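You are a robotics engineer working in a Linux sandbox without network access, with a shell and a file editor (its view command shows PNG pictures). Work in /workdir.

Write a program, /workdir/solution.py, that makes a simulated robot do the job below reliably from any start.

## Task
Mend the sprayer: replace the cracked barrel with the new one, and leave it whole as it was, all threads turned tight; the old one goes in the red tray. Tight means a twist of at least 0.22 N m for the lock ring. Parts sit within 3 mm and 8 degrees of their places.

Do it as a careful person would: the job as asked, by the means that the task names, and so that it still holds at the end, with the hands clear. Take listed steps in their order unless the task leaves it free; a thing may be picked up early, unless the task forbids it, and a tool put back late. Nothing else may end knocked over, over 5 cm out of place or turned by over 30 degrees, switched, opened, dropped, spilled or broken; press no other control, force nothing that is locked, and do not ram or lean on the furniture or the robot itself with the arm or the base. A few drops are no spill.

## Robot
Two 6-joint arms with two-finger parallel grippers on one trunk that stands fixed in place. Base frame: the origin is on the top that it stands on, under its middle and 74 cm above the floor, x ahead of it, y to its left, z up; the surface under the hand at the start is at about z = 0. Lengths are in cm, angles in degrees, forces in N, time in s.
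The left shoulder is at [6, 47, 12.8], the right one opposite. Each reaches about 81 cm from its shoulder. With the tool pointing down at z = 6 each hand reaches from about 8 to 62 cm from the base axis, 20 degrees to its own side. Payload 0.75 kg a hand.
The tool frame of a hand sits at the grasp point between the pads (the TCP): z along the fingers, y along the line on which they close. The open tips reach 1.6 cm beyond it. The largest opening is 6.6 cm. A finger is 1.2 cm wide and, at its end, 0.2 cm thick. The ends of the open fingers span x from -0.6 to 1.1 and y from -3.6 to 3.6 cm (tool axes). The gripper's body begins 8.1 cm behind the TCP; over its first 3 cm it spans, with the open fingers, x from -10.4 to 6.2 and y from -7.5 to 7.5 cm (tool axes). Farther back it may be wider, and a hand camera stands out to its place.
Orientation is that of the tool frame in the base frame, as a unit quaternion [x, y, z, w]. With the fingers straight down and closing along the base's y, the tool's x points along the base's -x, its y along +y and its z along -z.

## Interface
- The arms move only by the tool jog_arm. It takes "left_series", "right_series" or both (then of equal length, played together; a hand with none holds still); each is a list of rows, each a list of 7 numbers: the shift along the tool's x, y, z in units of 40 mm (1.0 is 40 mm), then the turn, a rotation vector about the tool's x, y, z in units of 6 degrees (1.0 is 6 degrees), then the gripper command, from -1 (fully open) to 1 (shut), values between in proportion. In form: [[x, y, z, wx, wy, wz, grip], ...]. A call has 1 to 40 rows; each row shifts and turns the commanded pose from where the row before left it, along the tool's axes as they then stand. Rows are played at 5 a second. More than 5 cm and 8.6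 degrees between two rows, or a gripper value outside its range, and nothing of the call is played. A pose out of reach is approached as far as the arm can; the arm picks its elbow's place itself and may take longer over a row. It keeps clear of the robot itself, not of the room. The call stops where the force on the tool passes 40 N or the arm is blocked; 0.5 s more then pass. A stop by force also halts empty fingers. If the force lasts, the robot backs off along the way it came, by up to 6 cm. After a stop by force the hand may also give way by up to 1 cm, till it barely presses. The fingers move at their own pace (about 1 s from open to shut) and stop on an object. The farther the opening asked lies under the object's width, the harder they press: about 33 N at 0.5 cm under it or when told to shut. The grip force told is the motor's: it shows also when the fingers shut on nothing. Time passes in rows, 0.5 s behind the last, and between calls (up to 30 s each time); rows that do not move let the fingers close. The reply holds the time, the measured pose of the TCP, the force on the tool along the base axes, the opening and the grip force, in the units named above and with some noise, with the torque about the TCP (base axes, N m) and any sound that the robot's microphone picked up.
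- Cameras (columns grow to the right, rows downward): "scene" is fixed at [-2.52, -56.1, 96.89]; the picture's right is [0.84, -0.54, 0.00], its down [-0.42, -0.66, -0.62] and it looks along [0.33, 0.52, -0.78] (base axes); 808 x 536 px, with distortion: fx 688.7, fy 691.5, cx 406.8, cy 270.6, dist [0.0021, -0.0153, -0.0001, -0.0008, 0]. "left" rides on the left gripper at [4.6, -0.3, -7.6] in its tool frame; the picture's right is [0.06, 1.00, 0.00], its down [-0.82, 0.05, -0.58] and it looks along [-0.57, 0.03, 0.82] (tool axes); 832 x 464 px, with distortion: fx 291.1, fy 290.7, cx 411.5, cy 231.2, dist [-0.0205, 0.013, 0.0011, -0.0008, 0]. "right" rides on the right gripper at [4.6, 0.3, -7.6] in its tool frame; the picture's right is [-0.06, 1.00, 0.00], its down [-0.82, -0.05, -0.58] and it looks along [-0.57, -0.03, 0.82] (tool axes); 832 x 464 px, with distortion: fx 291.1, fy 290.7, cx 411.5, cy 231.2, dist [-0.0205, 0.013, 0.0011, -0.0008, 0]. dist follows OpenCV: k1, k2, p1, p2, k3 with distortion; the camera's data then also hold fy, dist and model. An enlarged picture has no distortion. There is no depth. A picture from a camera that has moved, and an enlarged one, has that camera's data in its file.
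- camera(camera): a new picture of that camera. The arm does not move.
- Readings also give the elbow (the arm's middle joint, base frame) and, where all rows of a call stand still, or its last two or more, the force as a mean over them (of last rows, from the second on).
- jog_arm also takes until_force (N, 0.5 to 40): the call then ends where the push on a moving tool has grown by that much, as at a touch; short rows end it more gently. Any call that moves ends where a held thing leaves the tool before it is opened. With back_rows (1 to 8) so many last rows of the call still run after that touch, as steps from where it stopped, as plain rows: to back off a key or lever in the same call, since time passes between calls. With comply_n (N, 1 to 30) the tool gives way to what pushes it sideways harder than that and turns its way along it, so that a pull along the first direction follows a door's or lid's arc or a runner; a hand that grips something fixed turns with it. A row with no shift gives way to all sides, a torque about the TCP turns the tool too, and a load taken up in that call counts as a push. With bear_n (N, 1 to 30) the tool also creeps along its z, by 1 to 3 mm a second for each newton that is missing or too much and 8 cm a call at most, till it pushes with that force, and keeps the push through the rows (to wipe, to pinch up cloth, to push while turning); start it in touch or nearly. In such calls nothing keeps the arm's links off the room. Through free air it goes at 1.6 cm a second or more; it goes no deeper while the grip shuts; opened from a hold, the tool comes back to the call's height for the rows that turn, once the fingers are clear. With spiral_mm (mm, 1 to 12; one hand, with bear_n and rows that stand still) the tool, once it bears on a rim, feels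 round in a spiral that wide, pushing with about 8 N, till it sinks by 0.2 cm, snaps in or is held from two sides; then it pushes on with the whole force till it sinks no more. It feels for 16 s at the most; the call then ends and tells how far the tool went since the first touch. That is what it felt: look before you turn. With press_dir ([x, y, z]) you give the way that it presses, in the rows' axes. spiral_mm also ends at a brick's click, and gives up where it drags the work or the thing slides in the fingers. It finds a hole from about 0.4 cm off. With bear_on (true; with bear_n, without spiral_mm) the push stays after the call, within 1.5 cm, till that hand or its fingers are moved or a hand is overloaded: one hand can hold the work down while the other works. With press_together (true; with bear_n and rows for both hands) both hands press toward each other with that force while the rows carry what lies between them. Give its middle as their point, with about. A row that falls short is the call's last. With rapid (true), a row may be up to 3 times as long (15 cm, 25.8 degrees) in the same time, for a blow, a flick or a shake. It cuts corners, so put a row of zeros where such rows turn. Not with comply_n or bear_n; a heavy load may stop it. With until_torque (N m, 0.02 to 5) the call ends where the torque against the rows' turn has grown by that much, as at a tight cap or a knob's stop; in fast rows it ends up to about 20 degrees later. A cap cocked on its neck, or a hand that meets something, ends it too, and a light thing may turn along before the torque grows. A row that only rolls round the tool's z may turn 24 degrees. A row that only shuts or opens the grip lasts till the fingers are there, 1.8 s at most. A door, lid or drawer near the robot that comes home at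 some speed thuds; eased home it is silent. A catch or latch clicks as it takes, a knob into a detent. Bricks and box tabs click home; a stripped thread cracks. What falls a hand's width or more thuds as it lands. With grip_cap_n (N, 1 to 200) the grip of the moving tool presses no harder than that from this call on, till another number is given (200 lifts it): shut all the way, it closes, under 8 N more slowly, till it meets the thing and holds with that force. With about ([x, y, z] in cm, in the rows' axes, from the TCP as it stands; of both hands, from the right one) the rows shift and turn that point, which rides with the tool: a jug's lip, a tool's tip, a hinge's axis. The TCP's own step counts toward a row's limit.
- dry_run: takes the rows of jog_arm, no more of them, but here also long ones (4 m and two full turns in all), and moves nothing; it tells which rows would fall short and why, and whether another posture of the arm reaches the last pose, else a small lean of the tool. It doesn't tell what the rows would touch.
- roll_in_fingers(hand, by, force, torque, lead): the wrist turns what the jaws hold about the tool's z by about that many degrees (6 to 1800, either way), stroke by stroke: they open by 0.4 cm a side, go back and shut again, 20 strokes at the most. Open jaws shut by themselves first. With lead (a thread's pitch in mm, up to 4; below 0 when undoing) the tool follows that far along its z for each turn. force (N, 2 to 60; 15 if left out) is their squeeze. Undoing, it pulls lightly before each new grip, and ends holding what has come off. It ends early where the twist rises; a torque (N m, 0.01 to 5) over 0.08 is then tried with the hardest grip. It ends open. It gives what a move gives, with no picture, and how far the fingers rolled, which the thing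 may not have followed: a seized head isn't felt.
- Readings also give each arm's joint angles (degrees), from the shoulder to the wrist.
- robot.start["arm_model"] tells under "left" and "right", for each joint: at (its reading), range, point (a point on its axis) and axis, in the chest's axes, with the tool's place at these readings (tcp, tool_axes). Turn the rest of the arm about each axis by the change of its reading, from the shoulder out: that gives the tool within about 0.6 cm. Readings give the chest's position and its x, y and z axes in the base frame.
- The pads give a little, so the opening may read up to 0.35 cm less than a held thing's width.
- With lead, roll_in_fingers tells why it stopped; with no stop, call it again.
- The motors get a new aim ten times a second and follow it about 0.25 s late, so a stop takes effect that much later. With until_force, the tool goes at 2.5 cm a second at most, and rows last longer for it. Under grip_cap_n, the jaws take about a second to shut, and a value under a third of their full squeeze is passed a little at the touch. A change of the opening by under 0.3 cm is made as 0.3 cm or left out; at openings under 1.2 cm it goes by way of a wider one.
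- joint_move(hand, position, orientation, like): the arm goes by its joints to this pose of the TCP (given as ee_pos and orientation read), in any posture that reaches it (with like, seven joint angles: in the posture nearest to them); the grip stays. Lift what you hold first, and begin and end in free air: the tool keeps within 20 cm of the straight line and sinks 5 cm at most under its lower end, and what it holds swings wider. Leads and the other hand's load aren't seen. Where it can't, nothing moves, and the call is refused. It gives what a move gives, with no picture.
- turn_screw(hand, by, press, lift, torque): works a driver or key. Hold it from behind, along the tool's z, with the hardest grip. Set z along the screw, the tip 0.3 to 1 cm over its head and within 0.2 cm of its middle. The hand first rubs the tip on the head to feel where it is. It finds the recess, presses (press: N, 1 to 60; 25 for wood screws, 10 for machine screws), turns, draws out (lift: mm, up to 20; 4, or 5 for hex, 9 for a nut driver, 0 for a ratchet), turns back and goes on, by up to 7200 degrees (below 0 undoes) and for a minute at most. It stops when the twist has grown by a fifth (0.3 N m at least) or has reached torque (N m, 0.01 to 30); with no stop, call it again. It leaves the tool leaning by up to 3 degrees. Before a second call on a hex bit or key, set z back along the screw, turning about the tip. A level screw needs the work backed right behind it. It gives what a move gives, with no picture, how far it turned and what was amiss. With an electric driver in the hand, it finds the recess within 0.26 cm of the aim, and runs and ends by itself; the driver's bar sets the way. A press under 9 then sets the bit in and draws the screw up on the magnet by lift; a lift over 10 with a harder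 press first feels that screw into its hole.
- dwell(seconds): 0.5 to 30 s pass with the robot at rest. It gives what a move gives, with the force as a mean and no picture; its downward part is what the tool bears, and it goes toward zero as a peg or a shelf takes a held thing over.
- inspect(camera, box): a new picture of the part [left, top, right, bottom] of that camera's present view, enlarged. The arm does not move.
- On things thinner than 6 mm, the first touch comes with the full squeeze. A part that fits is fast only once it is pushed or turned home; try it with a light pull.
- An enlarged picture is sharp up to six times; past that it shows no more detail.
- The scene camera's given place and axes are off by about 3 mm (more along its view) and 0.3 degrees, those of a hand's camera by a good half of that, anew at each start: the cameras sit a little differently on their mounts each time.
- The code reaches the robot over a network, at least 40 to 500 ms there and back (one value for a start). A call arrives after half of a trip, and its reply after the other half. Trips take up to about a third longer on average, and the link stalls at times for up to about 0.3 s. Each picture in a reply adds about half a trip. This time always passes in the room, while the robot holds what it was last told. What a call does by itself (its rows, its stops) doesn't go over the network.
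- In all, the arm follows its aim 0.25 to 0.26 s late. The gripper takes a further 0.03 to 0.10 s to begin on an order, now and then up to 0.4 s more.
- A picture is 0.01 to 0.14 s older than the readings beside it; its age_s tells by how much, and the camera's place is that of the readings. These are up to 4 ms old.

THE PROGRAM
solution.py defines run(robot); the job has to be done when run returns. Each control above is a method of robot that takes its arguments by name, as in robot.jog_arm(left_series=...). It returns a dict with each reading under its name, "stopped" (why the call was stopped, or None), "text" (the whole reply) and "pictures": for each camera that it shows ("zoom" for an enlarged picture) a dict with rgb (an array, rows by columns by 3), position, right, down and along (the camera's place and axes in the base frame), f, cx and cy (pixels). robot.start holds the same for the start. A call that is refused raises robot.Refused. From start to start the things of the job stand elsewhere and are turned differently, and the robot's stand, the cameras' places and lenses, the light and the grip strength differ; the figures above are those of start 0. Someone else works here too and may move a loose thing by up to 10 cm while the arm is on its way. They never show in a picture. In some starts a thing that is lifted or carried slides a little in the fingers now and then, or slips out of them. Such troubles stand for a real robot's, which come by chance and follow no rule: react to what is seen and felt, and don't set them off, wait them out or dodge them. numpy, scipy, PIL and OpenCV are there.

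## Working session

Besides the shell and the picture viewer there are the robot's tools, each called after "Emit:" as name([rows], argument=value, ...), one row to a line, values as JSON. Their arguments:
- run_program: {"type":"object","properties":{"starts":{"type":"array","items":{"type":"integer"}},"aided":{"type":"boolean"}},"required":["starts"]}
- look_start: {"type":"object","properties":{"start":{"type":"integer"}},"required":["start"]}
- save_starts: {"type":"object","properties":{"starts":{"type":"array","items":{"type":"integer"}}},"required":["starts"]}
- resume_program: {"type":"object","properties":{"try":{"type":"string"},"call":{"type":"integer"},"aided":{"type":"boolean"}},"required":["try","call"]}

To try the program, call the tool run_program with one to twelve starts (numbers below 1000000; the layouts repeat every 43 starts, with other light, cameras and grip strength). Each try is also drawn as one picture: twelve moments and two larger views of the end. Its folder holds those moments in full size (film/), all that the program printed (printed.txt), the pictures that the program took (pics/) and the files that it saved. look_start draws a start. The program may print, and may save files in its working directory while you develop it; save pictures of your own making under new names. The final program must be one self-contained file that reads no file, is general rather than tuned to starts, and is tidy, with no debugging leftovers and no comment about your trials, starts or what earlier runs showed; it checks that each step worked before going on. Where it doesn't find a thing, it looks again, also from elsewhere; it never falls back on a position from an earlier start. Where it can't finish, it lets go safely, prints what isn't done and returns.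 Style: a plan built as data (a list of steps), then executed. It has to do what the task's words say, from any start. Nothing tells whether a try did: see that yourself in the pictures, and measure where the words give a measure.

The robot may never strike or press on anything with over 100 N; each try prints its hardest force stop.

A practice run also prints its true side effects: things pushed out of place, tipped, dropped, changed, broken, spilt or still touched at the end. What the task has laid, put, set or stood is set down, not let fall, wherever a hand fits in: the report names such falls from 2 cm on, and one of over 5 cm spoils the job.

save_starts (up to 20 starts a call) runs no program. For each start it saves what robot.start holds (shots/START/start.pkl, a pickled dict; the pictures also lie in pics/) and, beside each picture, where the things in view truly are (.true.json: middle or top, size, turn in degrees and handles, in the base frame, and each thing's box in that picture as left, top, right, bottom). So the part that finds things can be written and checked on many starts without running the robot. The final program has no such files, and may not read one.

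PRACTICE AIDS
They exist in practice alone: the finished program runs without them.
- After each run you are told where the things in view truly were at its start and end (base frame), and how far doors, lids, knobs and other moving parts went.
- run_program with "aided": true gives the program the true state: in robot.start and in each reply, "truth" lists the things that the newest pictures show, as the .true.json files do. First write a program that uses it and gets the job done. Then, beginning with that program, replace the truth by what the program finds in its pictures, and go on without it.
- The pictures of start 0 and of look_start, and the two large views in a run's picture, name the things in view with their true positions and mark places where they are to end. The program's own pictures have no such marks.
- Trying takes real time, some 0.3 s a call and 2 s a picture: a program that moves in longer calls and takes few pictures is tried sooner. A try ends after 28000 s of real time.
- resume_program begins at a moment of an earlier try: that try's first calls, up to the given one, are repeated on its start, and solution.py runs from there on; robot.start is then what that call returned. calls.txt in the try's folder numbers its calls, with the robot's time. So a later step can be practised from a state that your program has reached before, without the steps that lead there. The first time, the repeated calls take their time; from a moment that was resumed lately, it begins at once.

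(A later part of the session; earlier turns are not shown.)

View /workdir/tmp/a.png

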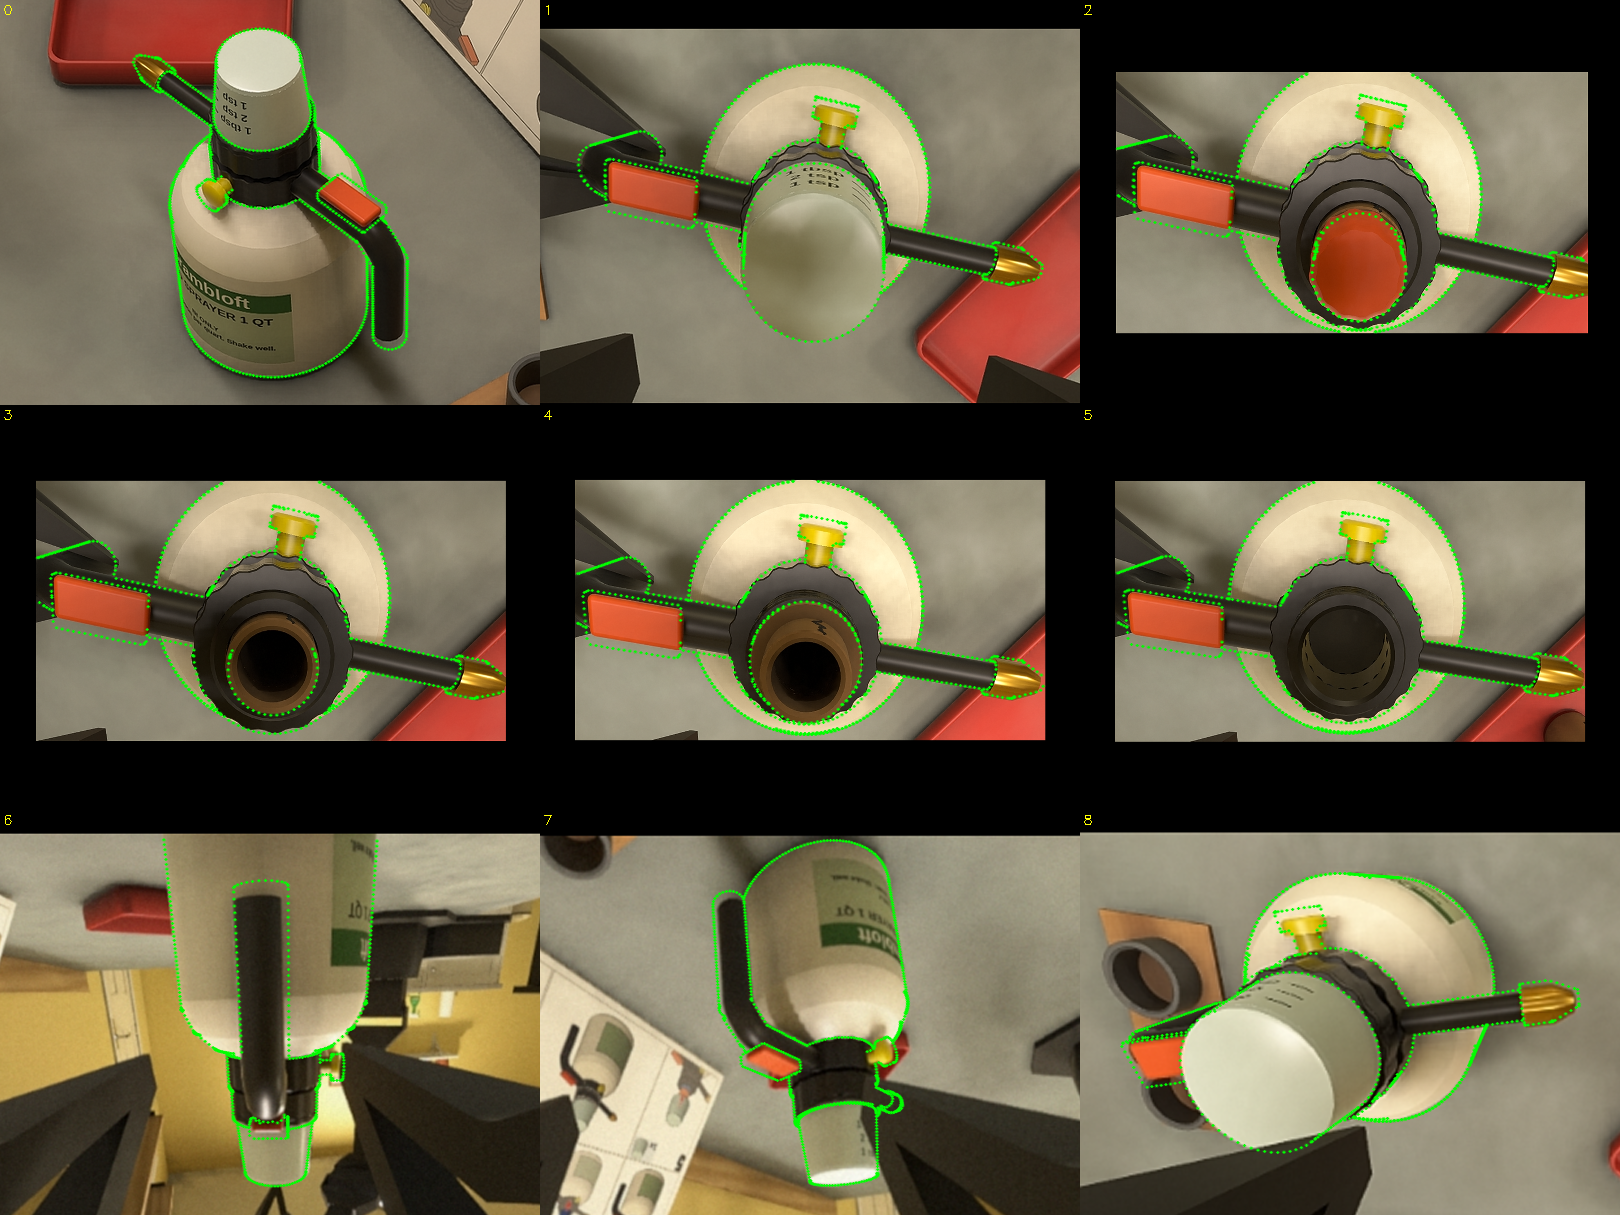

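```bash
cd /workdir && ls && ls dev src runs
```

```text
dev
pics
runs
shots
solution.py
src
start0
tmp
tools_sheet.py
dev:
__pycache__
cam.py
kin.py
leaf.py
lib0.py
load.py
show.py
t1.py
t2.py

runs:
002_start0
003_start0
004_start0
005_start0
006_start0
007_start0
008_start0
009_start0
010_start0
011_start0

src:
a_geom.py
b_shapes.py
c_parts.py
d_vision.py
```

```bash
cd /workdir && cat src/a_geom.py src/b_shapes.py src/c_parts.py src/d_vision.py
```

```text
import itertools

import cv2
import numpy as np
from scipy import ndimage
from scipy.spatial.transform import Rotation

UP = np.array([0.0, 0.0, 1.0])


# ---------------------------------------------------------------- geometry (cm, degrees)

def vec(*values):
    return np.array(values, float)


def unit(v):
    return v / (np.linalg.norm(v, axis=-1, keepdims=True) + 1e-12)


def length(v):
    return float(np.linalg.norm(v))


def wrap(angle):
    return (angle + 180.0) % 360.0 - 180.0


def turn(rotation_vector):
    return cv2.Rodrigues(np.radians(np.asarray(rotation_vector, float)))[0]


def turn_of(matrix):
    return Rotation.from_matrix(matrix).as_rotvec(degrees=True)


def spin(angle):
    return turn([0, 0, angle])


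def bearing(v):
    return float(np.degrees(np.arctan2(v[1], v[0])))


def angle_between(a, b):
    return float(np.degrees(np.arctan2(length(np.cross(a, b)), np.dot(a, b))))


def swing(a, b):
    """The shortest rotation that takes direction a to direction b."""
    return turn(unit(np.cross(a, b)) * angle_between(a, b))


class Pose:
    """A place and a set of axes. `a @ b` chains poses, `a(points)` maps points."""

    def __init__(self, p=(0, 0, 0), R=None):
        self.p = np.array(p, float)
        self.R = np.eye(3) if R is None else R

    def __call__(self, points):
        return np.asarray(points, float) @ self.R.T + self.p

    def __matmul__(self, other):
        return Pose(self(other.p), self.R @ other.R)

    def inverse(self):
        return Pose(-self.p @ self.R, self.R.T)

    def shifted(self, step):
        return Pose(self.p + step, self.R)

    def raised(self, height):
        return self.shifted(height * UP)

    def toward(self, other, share):
        return Pose(self.p + share * (other.p - self.p),
                    turn(share * turn_of(other.R @ self.R.T)) @ self.R)

    def gap(self, other):
        return length(other.p - self.p), length(turn_of(other.R @ self.R.T))

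    @property
    def axis(self):
        return self.R[:, 2]

    @property
    def yaw(self):
        return bearing(self.R[:, 0])

    @property
    def tilt(self):
        return angle_between(self.axis, UP)


def standing(x, y, yaw=0.0, z=0.0):
    return Pose((x, y, z), spin(yaw))


def pointing(heading, pitch=90.0, roll=0.0):
    """Tool axes with the fingers toward `heading`, `pitch` below level, the camera underneath."""
    return spin(heading) @ turn([0, pitch + 90, 0]) @ spin(roll)


# ---------------------------------------------------------------- the shapes of things

class Cone:
    """A solid of revolution from a to b, with a radius at each end."""

    def __init__(self, a, b, ra, rb, paint):
        a, b = vec(*a), vec(*b)
        self.frame = Pose(a, swing(UP, b - a) if length((b - a)[:2]) > 0 else np.eye(3))
        self.height, self.ra, self.rb, self.paint = length(b - a), ra, rb, paint
        self.slope = (rb - ra) / self.height

    def outline(self, eye, step):
        """Points on the two rims and on the sides as seen from `eye`, and the directions there."""
        points, along = [], []
        for z, radius in ((0.0, self.ra), (self.height, self.rb)):
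            a = np.linspace(0, 2 * np.pi, max(8, int(2 * np.pi * radius / step)), endpoint=False)
            points.append(np.c_[radius * np.cos(a), radius * np.sin(a), z + 0 * a])
            along.append(np.c_[-np.sin(a), np.cos(a), 0 * a])
        e = (eye - self.frame.p) @ self.frame.R
        ratio = (self.ra + self.slope * e[2]) / (length(e[:2]) + 1e-9)
        if abs(ratio) < 1:
            count = max(1, int(self.height / step))
            z = (np.arange(count) + 0.5) * self.height / count
            for a in np.arctan2(e[1], e[0]) + np.arccos(ratio) * vec(-1, 1):
                out = vec(np.cos(a), np.sin(a), 0)
                points.append(np.outer(self.ra + self.slope * z, out) + np.outer(z, UP))
                along.append(np.tile(unit(self.slope * out + UP), (count, 1)))
        return self.frame(np.vstack(points)), np.vstack(along) @ self.frame.R.T

    def depth(self, eye, rays):
        """How far each ray runs from `eye` till it meets the solid."""
        e, d = (eye - self.frame.p) @ self.frame.R, rays @ self.frame.R
        r, dr = self.ra - 0.005 + self.slope * e[2], self.slope * d[:, 2]
        a = d[:, 0] ** 2 + d[:, 1] ** 2 - dr ** 2
        b = d[:, :2] @ e[:2] - r * dr
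        with np.errstate(invalid="ignore", divide="ignore"):
            side = (-b - np.sqrt(b * b - a * (e[:2] @ e[:2] - r * r))) / a
            z = e[2] + side * d[:, 2]
            best = np.where((side > 0) & (z >= 0) & (z <= self.height), side, np.inf)
            for z, radius in ((0.0, self.ra), (self.height, self.rb)):
                t = (z - e[2]) / d[:, 2]
                inside = np.hypot(e[0] + t * d[:, 0], e[1] + t * d[:, 1]) < radius - 0.005
                best = np.where(inside & (t > 0) & (t < best), t, best)
        return best

    def distance(self, points):
        q = (points - self.frame.p) @ self.frame.R
        z = np.clip(q[:, 2], 0, self.height)
        out = np.maximum(np.hypot(q[:, 0], q[:, 1]) - self.ra - self.slope * z, 0)
        return np.hypot(out, q[:, 2] - z)


class Block:
    """A box between two corners."""

    def __init__(self, low, high, paint):
        self.low, self.high, self.paint = vec(*low), vec(*high), paint

    def outline(self, eye, step):
        points, along = [], []
        for k, direction in enumerate(np.eye(3)):
            size = self.high[k] - self.low[k]
            run = np.arange(step / 2, max(size, step), step).clip(0, size)
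            for corner in itertools.product(*zip(self.low, self.high)):
                if corner[k] == self.low[k]:
                    points.append(vec(*corner) + np.outer(run, direction))
                    along.append(np.tile(direction, (len(run), 1)))
        return np.vstack(points), np.vstack(along)

    def depth(self, eye, rays):
        with np.errstate(invalid="ignore", divide="ignore"):
            a, b = (self.low + 0.005 - eye) / rays, (self.high - 0.005 - eye) / rays
        enter, leave = np.minimum(a, b).max(axis=1), np.maximum(a, b).min(axis=1)
        return np.where((enter > 0) & (enter < leave), enter, np.inf)

    def distance(self, points):
        return np.linalg.norm(points - points.clip(self.low, self.high), axis=1)


def lathe(paint, *profile, lift=0.0):
    """Upright cones through (height, radius) pairs; two pairs at one height make a step."""
    return [Cone((0, 0, z0 + lift), (0, 0, z1 + lift), r0, r1, paint)
            for (z0, r0), (z1, r1) in zip(profile, profile[1:]) if z1 > z0]


PAINTS = {  # tones, counted from the table's
    "table": (0.0, 0.0, 0.0),
    "cream": (0.18, 0.06, -0.03),
    "black": (-0.42, 0.02, 0.08),
    "orange": (-0.08, 0.75, -0.35),
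    "yellow": (0.0, 0.12, -0.85),
    "brass": (-0.12, 0.25, -0.7),
    "frosted": (0.02, -0.01, -0.02),
    "blue": (-0.25, -0.4, 0.55),
    "brown": (-0.3, 0.3, -0.3),
    "red": (-0.2, 0.95, 0.0),
    "steel": (0.05, 0.1, -0.05),
}
PAINT_NAMES = list(PAINTS)
PAINT_TONES = np.array(list(PAINTS.values()))

# Every shape stands on the origin; the sprayer's handle points along its x.
BOTTLE = (lathe("cream", (0.3, 5.3), (9.6, 5.3), (10.9, 4.7), (11.9, 3.6), (12.4, 2.4))
          + lathe("black", (12.3, 2.85), (14.4, 2.85), (14.4, 2.05), (15.8, 2.05)))
FITTINGS = [
    Cone((2.6, 0, 13.4), (7.6, 0, 13.4), 0.9, 0.9, "black"),
    Cone((7.6, 0, 13.3), (8.85, 0, 12.1), 0.9, 0.9, "black"),
    Cone((8.95, 0, 5.4), (8.95, 0, 12.1), 0.9, 0.9, "black"),
    Block((4.7, -0.85, 14.2), (7.9, 0.85, 14.85), "orange"),
    Cone((-2.6, 0, 13.4), (-7.6, 0, 13.4), 0.55, 0.55, "black"),
    Cone((-7.6, 0, 13.4), (-8.7, 0, 13.4), 0.75, 0.75, "brass"),
    Cone((-8.7, 0, 13.4), (-9.8, 0, 13.4), 0.75, 0.3, "brass"),
    Cone((0, -2.7, 13.4), (0, -3.6, 13.4), 0.45, 0.45, "yellow"),
    Cone((0, -3.6, 13.4), (0, -4.2, 13.4), 0.8, 0.8, "yellow"),
]
def cup_shape(lift=0.0): return lathe("frosted", (0, 2.5), (4.1, 2.1), lift=lift)
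def ring_shape(lift=0.0): return lathe("black", (0, 2.7), (1.9, 2.7), (1.9, 2.0), (2.6, 2.0), lift=lift)
def plunger_shape(lift=0.0): return lathe("orange", (0, 1.0), (0.7, 1.0), lift=lift)+lathe("steel", (0.7, .42), (7.0, .42), lift=lift)+lathe("orange", (7.0, 1.37), (8.7, 1.37),(9.0,1.15), lift=lift)
def barrel_shape(paint,lift=0.0): return lathe("red",(0,1.45),(.3,1.45),lift=lift)+lathe(paint,(.3,1.43),(8.5,1.43),(8.5,1.95),(8.8,1.95),(8.8,1.43),(10.6,1.43),lift=lift)

# ---------------------------------------------------------------- seeing

class View:
    """A picture with its camera. Colours are kept as tones: brightness, redness and blueness
    on a log scale, so that steps between two paints depend little on the light."""

    def __init__(self, picture, correction=None):
        axes = np.array([picture["right"], picture["down"], picture["along"]], float).T
        self.pose = Pose(picture["position"], Rotation.from_matrix(axes).as_matrix())
        if correction is not None:
            self.pose = correction @ self.pose
        self.focus = vec(picture["f"], picture.get("fy", picture["f"]))
        self.centre = vec(picture["cx"], picture["cy"])
        self.lens = np.array(picture.get("dist", np.zeros(5)), float)
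        self.rgb = np.asarray(picture["rgb"])
        self.size = vec(self.rgb.shape[1], self.rgb.shape[0])
        self.hidden = np.zeros(self.rgb.shape[:2], np.uint8)
        smooth = cv2.GaussianBlur(self.rgb.astype(np.float32), (0, 0), 0.9)
        r, g, b = cv2.split(np.log(smooth + 14))
        self.tones = cv2.merge([0.45 * np.log(smooth.mean(axis=2) + 14), r - g, b - g])

    def bend(self, flat):
        k1, k2, p1, p2, k3 = self.lens
        x, y = flat[..., 0], flat[..., 1]
        rr = np.minimum(x * x + y * y, 4.0)
        gain = 1 + rr * (k1 + rr * (k2 + rr * k3))
        return np.stack([x * gain + 2 * p1 * x * y + p2 * (rr + 2 * x * x),
                         y * gain + 2 * p2 * x * y + p1 * (rr + 2 * y * y)], axis=-1)

    def project(self, points):
        q = (np.asarray(points, float) - self.pose.p) @ self.pose.R
        flat = (q[..., :2] / np.maximum(q[..., 2:], 0.05)).clip(-4, 4)
        return self.bend(flat) * self.focus + self.centre

    def rays(self, pixels):
        bent = (np.asarray(pixels, float) - self.centre) / self.focus
        flat = bent
        for _ in range(6 if self.lens.any() else 0):
            flat = flat + 0.8 * (bent - self.bend(flat))
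        return unit(np.concatenate([flat, np.ones_like(flat[..., :1])], axis=-1) @ self.pose.R.T)

    def on_level(self, pixels, height):
        rays = self.rays(pixels)
        return self.pose.p + rays * (height - self.pose.p[2]) / np.minimum(rays[..., 2:], -1e-3)

    def scale(self, point):
        """Pixels to the centimetre at that point."""
        return self.focus[0] / max((point - self.pose.p) @ self.pose.axis, 1.0)

    def shows(self, pixels):
        inside = ((pixels > 2) & (pixels < self.size - 3)).all(axis=-1)
        at = np.where(inside[..., None], pixels, 0).astype(int)
        return inside & (self.hidden[at[..., 1], at[..., 0]] == 0)

    def sample(self, pixels, image=None):
        """Tones at a table of pixels (rows, columns, 2)."""
        return cv2.remap(self.tones if image is None else image, pixels.astype(np.float32), None,
                         cv2.INTER_LINEAR, borderMode=cv2.BORDER_REPLICATE)

    def hide(self, points, margin=0):
        hull = cv2.convexHull(self.project(points).astype(np.int32))
        cv2.fillConvexPoly(self.hidden, hull, 1)
        if margin:
            cv2.polylines(self.hidden, [hull], True, 1, 2 * int(margin) + 1)


def cast(shape, pose, eye, rays):
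    """Depth and paint of what each ray meets first."""
    eye, rays = (eye - pose.p) @ pose.R, rays @ pose.R
    depths = np.array([solid.depth(eye, rays) for solid in shape])
    nearest = depths.min(axis=0)
    paints = np.array([PAINT_NAMES.index(solid.paint) for solid in shape])[depths.argmin(axis=0)]
    return nearest, np.where(np.isfinite(nearest), paints, 0)


class Edges:
    """Where a shape at a pose would show a step of colour in a view, and what step."""

    def __init__(self, view, shape, pose, covers=(), step=0.25):
        eye = view.pose.p
        parts = [solid.outline((eye - pose.p) @ pose.R, step) for solid in shape]
        points, along = (np.vstack(column) for column in zip(*parts))
        world = pose(points)
        reach = np.linalg.norm(world - eye, axis=1)
        rays = (world - eye) / reach[:, None]
        seen = cast(shape, pose, eye, rays)[0] > reach - 0.06
        points, along, world = points[seen], along[seen], world[seen]
        pixels = view.project(world)
        normals = unit(view.project(world + 0.01 * along @ pose.R.T) - pixels)[:, ::-1] * (-1, 1)
        aside = max(1.5, 0.08 * view.scale(pose.p))
        rays = view.rays(np.vstack([pixels + aside * normals, pixels - aside * normals]))
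        depths, paints = (a.reshape(2, -1) for a in cast(shape, pose, eye, rays))
        keep = paints[0] != paints[1]
        self.possible = int(keep.sum())
        keep &= view.shows(pixels)
        for other, place in covers:
            keep &= np.isinf(cast(other, place, eye, rays)[0].reshape(2, -1)).all(axis=0)
        self.points, self.pixels, self.normals = points[keep], pixels[keep], normals[keep]
        self.paints = paints[:, keep]
        change = PAINT_TONES[self.paints[0]] - PAINT_TONES[self.paints[1]]
        self.strength = np.linalg.norm(change, axis=1).clip(0.1, 0.6)
        self.change = unit(change)
        self.either_way = np.linalg.norm(change, axis=1) < 0.1

    def __len__(self):
        return len(self.points)

    def match(self, difference):
        """How well tone differences (edges, cases, 3) agree with the steps that are expected."""
        along = np.einsum("eck,ek->ec", difference, self.change)
        size = np.linalg.norm(difference, axis=2)
        agreed = np.where(self.either_way[:, None], size, 2 * along - size)
        return agreed / self.strength[:, None]

    def best_shift(self, view, radius):
        """The shift of the whole outline, within `radius` pixels, that fits the picture best."""
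        gap = max(1.5, radius / 9)
        line = np.arange(-9, 10) * gap
        line = line[np.abs(line) <= radius + 1e-6]
        shifts = np.stack(np.meshgrid(line, line), axis=-1).reshape(-1, 2)
        at, out = self.pixels[:, None] + shifts, (gap + 0.5) * self.normals[:, None]
        match = self.match(view.sample(at + out) - view.sample(at - out))
        scores = (2 * match).clip(0, 1).mean(axis=0)
        return shifts[scores.argmax()], float(scores.max())

    def offsets(self, view, radius, width):
        """For each point, how far along its normal the likeliest step lies, and how clear it is."""
        gap = width / 3
        count = int(radius / gap) + 1
        line = np.arange(-count - 3, count + 4) * gap
        tones = view.sample(self.pixels[:, None] + line[:, None] * self.normals[:, None])
        line = line[3:-3]
        broad = self.match(tones[:, 6:] - tones[:, :-6])
        sharp = self.match(tones[:, 4:-2] - tones[:, 2:-4])
        liking = np.sqrt(broad.clip(0, 1) * sharp.clip(0, None)) * np.exp(-0.5 * (line / radius) ** 2)
        best = liking[:, 1:-1].argmax(axis=1) + 1
        rows = np.arange(len(self))
        before, peak, after = (sharp[rows, best + k] for k in (-1, 0, 1))
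        nudge = (0.5 * (after - before) / np.maximum(2 * peak - before - after, 1e-6)).clip(-1, 1)
        return line[best] + gap * nudge, (2.5 * broad[rows, best]).clip(0, 1)


class Fit:
    """A pose found in a picture. `quality` is the share of the outline that the picture bears out."""

    def __init__(self, pose, quality=0.0, share=0.0):
        self.pose, self.quality, self.share = pose, quality, share


def refine(view, shape, pose, pivot, freedom, reach=0.5, covers=(), step=0.25):
    """Draw a shape's outline onto the picture's edges. `freedom` is how far the pose is trusted:
    level shift, height, tilt and yaw. It turns about its own point `pivot`."""
    level, height, tilt, yaw = freedom
    trust = np.diag(1 / vec(level, level, height, tilt, tilt, yaw) ** 2)
    start, middle = pose, pose(pivot)
    scale = view.scale(middle)
    tight = max(1.2, 0.07 * scale)
    width = max(1.5, 0.05 * scale)

    def posed(x):
        R = turn(x[3:])
        return Pose(middle + x[:3] + R @ (start.p - middle), R @ start.R)

    x = np.zeros(6)
    for radius in np.geomspace(max(reach * scale, 2 * tight), 2 * tight, 4):
        edges = Edges(view, shape, posed(x), covers, step)
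        if len(edges) < 12:
            return Fit(posed(x))
        offsets, clear = edges.offsets(view, radius, width)
        goals = edges.pixels + offsets[:, None] * edges.normals

        def misses(x):
            return ((goals - view.project(posed(x)(edges.points))) * edges.normals).sum(axis=1)

        miss = misses(x)
        slope = np.array([(miss - misses(x + 0.01 * e)) / 0.01 for e in np.eye(6)]).T
        change = np.zeros(6)
        for softness in np.geomspace(radius, radius / 3, 5):
            weight = clear / (1 + ((miss - slope @ change) / softness) ** 2) ** 2
            weight *= 30 / len(edges) / (0.5 * tight) ** 2
            change = np.linalg.solve(slope.T @ (weight[:, None] * slope) + trust,
                                     slope.T @ (weight * miss) - trust @ x)
        x = x + change
    borne = clear * (np.abs(misses(x)) < 1.3 * tight)
    return Fit(posed(x), float(borne.mean()), len(edges) / max(edges.possible, 1))


def search(view, shape, poses, pivot, radius, freedom, covers=(), step=0.25, keep=1):
    """Try a shape within `radius` of each of the poses; gives the best fit."""
    tried = []
    for pose in poses:
        middle = pose(pivot)
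        edges = Edges(view, shape, pose, covers, 2 * step)
        if len(edges) >= max(8, 0.25 * edges.possible):
            shift, score = edges.best_shift(view, radius * view.scale(middle))
            moved = view.on_level(view.project(middle) + shift, middle[2])
            if freedom[1] >= freedom[0] or length(moved - middle) > 3 * radius:
                moved = view.pose.p + view.rays(view.project(middle) + shift) * length(middle - view.pose.p)
            tried.append((score * min(1.0, 0.5 + len(edges) / edges.possible), pose.shifted(moved - middle)))
    tried.sort(key=lambda case: -case[0])
    fits = [refine(view, shape, pose, pivot, freedom, max(0.3, radius / 4), covers, step)
            for _, pose in tried[:keep]]
    return max(fits, key=lambda fit: fit.quality * min(1.0, 0.5 + fit.share), default=Fit(poses[0]))
```

```bash
cd /workdir && cat dev/kin.py dev/lib0.py dev/load.py dev/t2.py dev/show.py tools_sheet.py
```

```text
import numpy as np
from scipy.spatial.transform import Rotation as Ro
def rot(v): return Ro.from_rotvec(np.asarray(v,float),degrees=True).as_matrix()
def rotvec(R): return Ro.from_matrix(R).as_rotvec(degrees=True)
DOWN=np.diag([-1.,1.,-1.])
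def ori(heading,pitch=90.,roll=0.):
    """fingers toward `heading`, `pitch` below level; camera underneath / behind"""
    return rot([0,0,heading])@rot([0,pitch-90,0])@DOWN@rot([0,0,roll])
UP,FORE,HAND,BEND=30.59,30.0,19.98,11.25
def fk(side,q):
    s=1 if side=='right' else -1
    sh=np.array([6,-47.*s,12.8])
    R=rot([0,0,s*q[0]])
    p=sh+R@rot([0,q[1]+BEND,0])@[0,0,UP]
    R=R@rot([0,q[1]+q[3],0])
    p=p+R@[0,0,FORE]
    R=R@rot([0,0,s*q[4]])@rot([0,q[5],0])@rot([0,0,s*q[6]])
    return p+R@[0,0,HAND],R
def ik(side,p,R,flip=False):
    s=1 if side=='right' else -1
    w=np.asarray(p,float)-R[:,2]*HAND-[6,-47.*s,12.8]
    q1=np.degrees(np.arctan2(w[1],w[0])); r=np.hypot(w[0],w[1]); d=np.hypot(r,w[2])
    c=(d*d-UP*UP-FORE*FORE)/(2*UP*FORE)
    if abs(c)>1: return None
    e=np.arccos(c); a=np.arctan2(r,w[2])-np.arctan2(FORE*np.sin(e),UP+FORE*np.cos(e))
    q2=np.degrees(a)-BEND; q4=np.degrees(e)+BEND
    M=(rot([0,0,q1])@rot([0,q2+q4,0])).T@R
    import warnings
    with warnings.catch_warnings():
        warnings.simplefilter('ignore')
        a,b,c=Ro.from_matrix(M).as_euler('ZYZ',degrees=True)
    if (abs(a)>90)!=flip: a,b,c=a+180,-b,c+180
    wrap=lambda x:(x+180)%360-180
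    return np.array([s*q1,q2,0,q4,s*wrap(a),b,s*wrap(c)])
import numpy as np, pickle
from kin import *
class Rig:
    def __init__(s,robot):
        s.robot=robot; s.log=[]; s.last=robot.start
        s.cmd={h:s.pose(h) for h in('left','right')}
        s.grip={h:(-1. if robot.start[h+'_grip_width']>6.4 else 1.) for h in('left','right')}
    def pose(s,h): return np.array(s.last[h+'_ee_pos'],float),Ro.from_quat(s.last[h+'_orientation']).as_matrix()
    def take(s,r):
        if 'left_ee_pos' in r: s.last=r
        return r
    def show(s,tag,h='left'):
        r=s.last;p,R=s.pose(h)
        print(tag,h,r['time'],p,np.round(R[:,2],3),'F',r[h+'_contact_force'],'M',r[h+'_moment'],'w',r[h+'_grip_width'],r[h+'_gripper_force'],r[h+'_joint angles'],r['stopped'], [ (k,v) for k,v in r.items() if 'sound' in k or 'heard' in k])
    def rows(s,h,dp,dR,speed=3.,turn=8.,n=None):
        p,R=s.cmd[h]; w=rotvec(dR)
        n=n or int(max(1,np.ceil(np.linalg.norm(dp)/speed),np.ceil(np.linalg.norm(w)/turn)))
        out=[]
        for i in range(n):
            out.append([*(R.T@dp/n/4),*(R.T@w/n/6),s.grip[h]]); R=rot(w/n)@R
        s.cmd[h]=(p+dp,R)
        return [[float(x) for x in r] for r in out]
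    def shift(s,h,dp,dR=np.eye(3),speed=3.,turn=8.,n=None,still=0,**kw):
        rows=s.rows(h,np.asarray(dp,float),dR,speed,turn,n)+[[0,0,0,0,0,0,s.grip[h]]]*still
        for i in range(0,len(rows),40):
            r=s.take(s.robot.jog_arm(**{h+'_series':rows[i:i+40]},**kw))
            if r['stopped']: s.cmd[h]=s.pose(h); break
        return r
    def goto(s,h,p,R=None,fix=1,**kw):
        for i in range(1+fix):
            p0,R0=s.pose(h)
            r=s.shift(h,np.asarray(p)-p0,np.eye(3) if R is None else R@R0.T,**kw)
        return r
    def jm(s,h,p,R,like=None):
        kw={} if like is None else {'like':[float(x) for x in like]}
        r=s.take(s.robot.joint_move(hand=h,position=[float(x) for x in p],orientation=[float(x) for x in Ro.from_matrix(R).as_quat()],**kw))
        s.cmd[h]=(np.array(p,float),R); return r
    def setgrip(s,h,w,n=1,**kw):
        s.grip[h]=float(np.clip(1-2*w/6.6,-1,1))
        return s.take(s.robot.jog_arm(**{h+'_series':[[0,0,0,0,0,0,s.grip[h]]]*n},**kw))
    def snap(s,cam,tag='',box=None):
        r=s.robot.camera(camera=cam) if box is None else s.robot.inspect(camera=cam,box=[int(b) for b in box])
        pic=r['pictures'][cam if box is None else 'zoom']
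        s.log.append(dict(tag=tag,cam=cam,box=box,pic=pic,truth=r.get('truth'),state={k:v for k,v in s.last.items() if k not in('pictures','text','truth')}))
        return pic
    def save(s): pickle.dump(s.log,open('log.pkl','wb'))
def tr(g,cam='scene',tag='',box=None,quiet=False):
    g.snap(cam,tag,box)
    T=[t for t in g.log[-1]['truth'] or [] if not any(w in t['name'] for w in('trap','leaf','lure','scrap','tray'))]
    if not quiet: 
        seen=g.__dict__.setdefault('seen',{}); new=[(t['name'],t.get('centre'),t['yaw'],t.get('tilt')) for t in T]
        print('  TRUTH',tag,[n for n in new if seen.get(n[0])!=n]); seen.update({n[0]:n for n in new})
    return {t['name']:t for t in T}
from cam import Cam
def zs(g,P,r,tag,quiet=False):
    c=Cam(g.scene); u=c.proj(P)[0]; d=r*c.K[0,0]/np.linalg.norm(np.array(P)-c.t)
    return tr(g,'scene',tag,[max(0,u[0]-1.5*d),max(0,u[1]-d),min(808,u[0]+1.5*d),min(536,u[1]+d)],quiet)
def short(r,h='left'):
    print('   |',' | '.join(l for l in r['text'].split('\n') if not l.startswith(('chest','right_' if h=='left' else 'left_')) and 'elbow' not in l and 'contact_force' not in l and 'orientation' not in l and 'joint' not in l).replace(h+'_','')[:230])
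def roll(g,deg,dz=0,step=12,still=0,**kw):
    n=int(np.ceil(abs(deg)/step))
    r=g.take(g.robot.jog_arm(left_series=[[0,0,dz/n/4,0,0,deg/n/6,g.grip['left']]]*n+[[0,0,0,0,0,0,g.grip['left']]]*still,**kw))
    p,R=g.cmd['left']; g.cmd['left']=(p+R[:,2]*dz,R@rot([0,0,deg]))
    if r['stopped']: g.cmd['left']=g.pose('left')
    print('  roll',deg,r['time'],r['left_ee_pos'],'q7',r['left_joint angles'][6],'F',r['left_contact_force'],'M',r['left_moment'],'w',r['left_grip_width'],'| R',r['right_contact_force'],r['right_moment'][2],[l for l in r['text'].split('\n') if not l.startswith(('left_','right_','chest','time','left joints'))])
    return r
E=np.array([0,0,1.])
import glob,pickle,sys,json
sys.path.insert(0,'/workdir')
def source(upto='z'):
    return ''.join(open(f).read() for f in sorted(glob.glob('/workdir/src/*.py')) if f.split('/')[-1][0]<=upto)
exec(compile(source(),'all.py','exec'))
np.set_printoptions(precision=2,suppress=True,linewidth=170)
from tools_sheet import sheet
def log(n): return pickle.load(open(glob.glob(f'/workdir/runs/{n:03d}_*')[0]+'/log.pkl','rb'))
def draw(view,items,crop=True,size=540):
    im=view.rgb[:,:,::-1].copy(); im[view.hidden>0]=im[view.hidden>0]//2+np.array([40,0,0],np.uint8)
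    E=[Edges(view,s,p,step=.2) for s,p in items]; px=np.vstack([e.pixels for e in E])
    lo,hi=(px.min(0),px.max(0)) if crop and len(px) else (np.zeros(2),view.size)
    mid=(lo+hi)/2; w=max(hi[0]-lo[0],(hi[1]-lo[1])*1.33)*(1.15 if crop else 1)+8; k=size/w
    M=np.array([[k,0,size/2-k*mid[0]],[0,k,size*.375-k*mid[1]]]); im=cv2.warpAffine(im,M,(size,int(size*.75)),flags=cv2.INTER_CUBIC)
    for u in px@M[:,:2].T+M[:,2]: cv2.circle(im,(int(u[0]*8),int(u[1]*8)),7,(0,255,0),-1,cv2.LINE_AA,3)
    return im
def truth(e,name):
    for t in e['truth'] or []:
        if t['name']==name: return t
from load import *
import time
body=BOTTLE+FITTINGS
S={'cup':body+ring_shape(14.6)+cup_shape(16.5),'pl':body+ring_shape(14.6)+barrel_shape('brown',7.3)+plunger_shape(10.9),'ring':body+ring_shape(14.6)+barrel_shape('brown',7.3),'bar':body+barrel_shape('brown',7.3),'bare':body}
cases=[(4,36,'cup'),(6,2,'cup'),(6,15,'pl'),(7,13,'ring'),(9,5,'bar'),(9,14,'bare'),(5,0,'cup'),(4,26,'cup'),(4,1,'cup')]
ims=[]
for r,i,s in cases:
    e=log(r)[i]; v=View(e['pic']); t=truth(e,'hand sprayer') or dict(centre=[31.4,7.7,0],yaw=-76)
    P=standing(*t['centre'][:2],t['yaw'])@Pose((-.12,0,0))
    t0=time.time(); f=search(v,S[s],[P],vec(0,0,15),1.2,(1,1,3,5)); 
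    print(r,i,f.pose(vec(0,0,15))-P(vec(0,0,15)),turn_of(f.pose.R@P.R.T),'%.2f %.2f %.2fs'%(f.quality,f.share,time.time()-t0)); ims.append(draw(v,[(S[s],f.pose)]))
sheet(ims,'/workdir/tmp/a.png',3,540)
import sys,pickle,glob; sys.path.insert(0,'/workdir')
from tools_sheet import sheet
d=sorted(glob.glob('/workdir/runs/*'))[-1] if sys.argv[1]=='last' else glob.glob('/workdir/runs/'+sys.argv[1]+'*')[0]
L=pickle.load(open(d+'/log.pkl','rb'))
cols,w=int(sys.argv[2]),int(sys.argv[3])
idx=[int(a) for a in sys.argv[4:]] or range(len(L))
sheet([L[i]['pic']['rgb'][:,:,::-1].copy() for i in idx],'/workdir/tmp/a.png',cols,w,[f"{i} {L[i]['cam']} {L[i]['tag']}" for i in idx])
import sys, cv2, numpy as np
def sheet(files, out, cols=3, w=540, labels=None):
    ims=[]
    for i,f in enumerate(files):
        im=cv2.imread(f) if isinstance(f,str) else f
        h=int(im.shape[0]*w/im.shape[1])
        im=cv2.resize(im,(w,h),interpolation=cv2.INTER_AREA)
        cv2.putText(im,(labels[i] if labels else (f if isinstance(f,str) else str(i))[-28:]),(3,14),cv2.FONT_HERSHEY_SIMPLEX,0.45,(0,255,255),1)
        ims.append(im)
    H=max(i.shape[0] for i in ims)
    ims=[np.pad(i,((0,H-i.shape[0]),(0,0),(0,0))) for i in ims]
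    while len(ims)%cols: ims.append(np.zeros_like(ims[0]))
    cv2.imwrite(out,np.vstack([np.hstack(ims[i:i+cols]) for i in range(0,len(ims),cols)]))
if __name__=='__main__':
    sheet(sys.argv[4:],sys.argv[1],int(sys.argv[2]),int(sys.argv[3]))
```

View /workdir/start0/pics/000_scene.png

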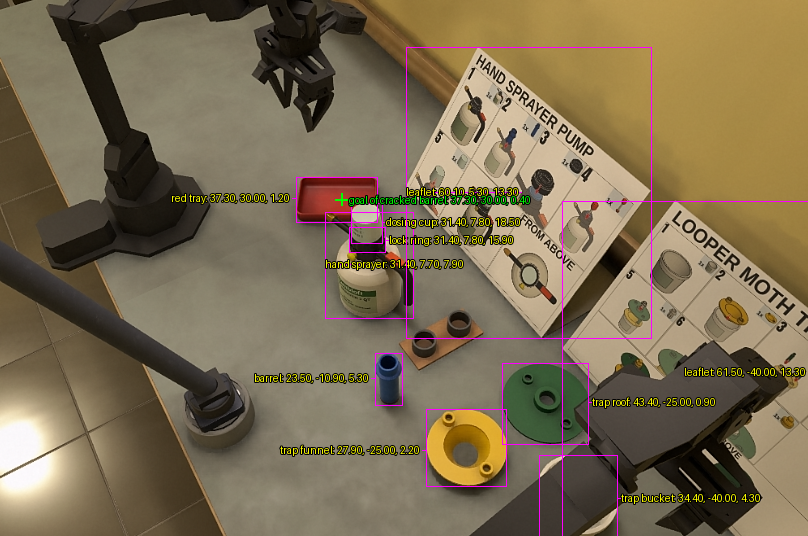

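```bash
cd /workdir && python tools_sheet.py tmp/a.png 4 480 $(for i in $(seq 0 19); do echo shots/$i/pics/000_scene.png; done) && cat shots/0/pics/000_scene.true.json | head -c 3500; cat solution.py
```

```text
{"time_s": 0.0, "things": [{"name": "hand sprayer", "centre": [31.4, 7.7, 7.9], "size": [19.7, 10.6, 15.8], "yaw": -76.0, "tilt": 0, "foot_top_z": [0.0, 15.8], "box": [325, 212, 413, 318]}, {"name": "barrel", "centre": [23.5, -10.9, 5.3], "size": [3.9, 3.9, 10.6], "yaw": 38.0, "tilt": 0, "foot_top_z": [0.0, 10.6], "box": [375, 353, 402, 405]}, {"name": "dosing cup", "centre": [31.4, 7.8, 18.5], "size": [5.0, 5.0, 4.1], "yaw": -76.0, "tilt": 0, "foot_top_z": [16.5, 20.6], "box": [351, 203, 382, 243]}, {"name": "lock ring", "centre": [31.4, 7.8, 15.9], "size": [5.5, 5.5, 2.6], "yaw": -76.0, "tilt": 0, "foot_top_z": [14.6, 17.2], "box": [349, 227, 385, 252]}, {"name": "scrap", "top": [37.3, 30.0, 0.4], "size": [9.4, 14.4], "yaw": -123.0}, {"name": "trap bucket", "centre": [34.4, -40.0, 4.3], "size": [10.5, 10.5, 8.5], "yaw": -90.0, "tilt": 0, "foot_top_z": [0.0, 8.5], "box": [539, 455, 617, 544]}, {"name": "lure basket", "centre": [28.9, -57.5, 2.2], "size": [3.2, 3.2, 4.3], "yaw": -90.0, "tilt": 0, "foot_top_z": [0.0, 4.3]}, {"name": "red tray", "centre": [37.3, 30.0, 1.2], "size": [10.0, 15.0, 2.4], "yaw": -123.0, "tilt": 0, "foot_top_z": [0.0, 2.4], "box": [296, 177, 377, 222]}, {"name": "trap funnel", "centre": [27.9, -25.0, 2.2], "size": [11.6, 11.6, 4.3], "yaw": -90.0, "tilt": 0, "foot_top_z": [0.0, 4.3], "box": [426, 409, 506, 486]}, {"name": "leaflet", "centre": [61.5, -40.0, 13.3], "size": [42.0, 19.3, 26.5], "yaw": -90.0, "tilt": 0, "foot_top_z": [0.0, 26.5], "box": [562, 201, 814, 544]}, {"name": "trap roof", "centre": [43.4, -25.0, 0.9], "size": [13.6,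 13.6, 1.7], "yaw": -90.0, "tilt": 0, "foot_top_z": [0.0, 1.7], "box": [502, 363, 588, 444]}, {"name": "leaflet", "centre": [60.1, 5.3, 13.3], "size": [42.0, 19.3, 26.5], "yaw": -91.0, "tilt": 0, "foot_top_z": [0.0, 26.5], "box": [406, 47, 651, 338]}]}import sys; sys.path.insert(0,'/workdir/dev')
from lib0 import *
def xy(T,n): return np.array([*T[n]['centre'][:2],0])
B=[380,40,470,100]
def run(robot):
    robot.start.update(robot.dwell(seconds=.5))
    g=Rig(robot); g.scene=g.snap('scene'); R=ori(0)
    g.goto('left',[30.3,14.2,19],ori(120),speed=.5)
    for i in range(6):
        short(g.shift('left',-.5*E,speed=.25,still=2))
        if g.last['left_mean force'][2]>8: break
    tr(g,'left','ring on',B)
    for i in range(8):
        r=roll(g,180,.15,step=6,until_torque=.15); T=tr(g,'left','turned',B); print(T['lock ring']['foot_top_z'])
        if r['stopped']: break
        g.setgrip('left',6.6); roll(g,-180,step=20); g.setgrip('left',0)
    for i in range(8):
        r=roll(g,1.5,step=2,still=2)
        if abs(r['left_moment'][2])>.5: break
    T=tr(g,'left','tight',B); print(T['lock ring'])
    g.save()
```

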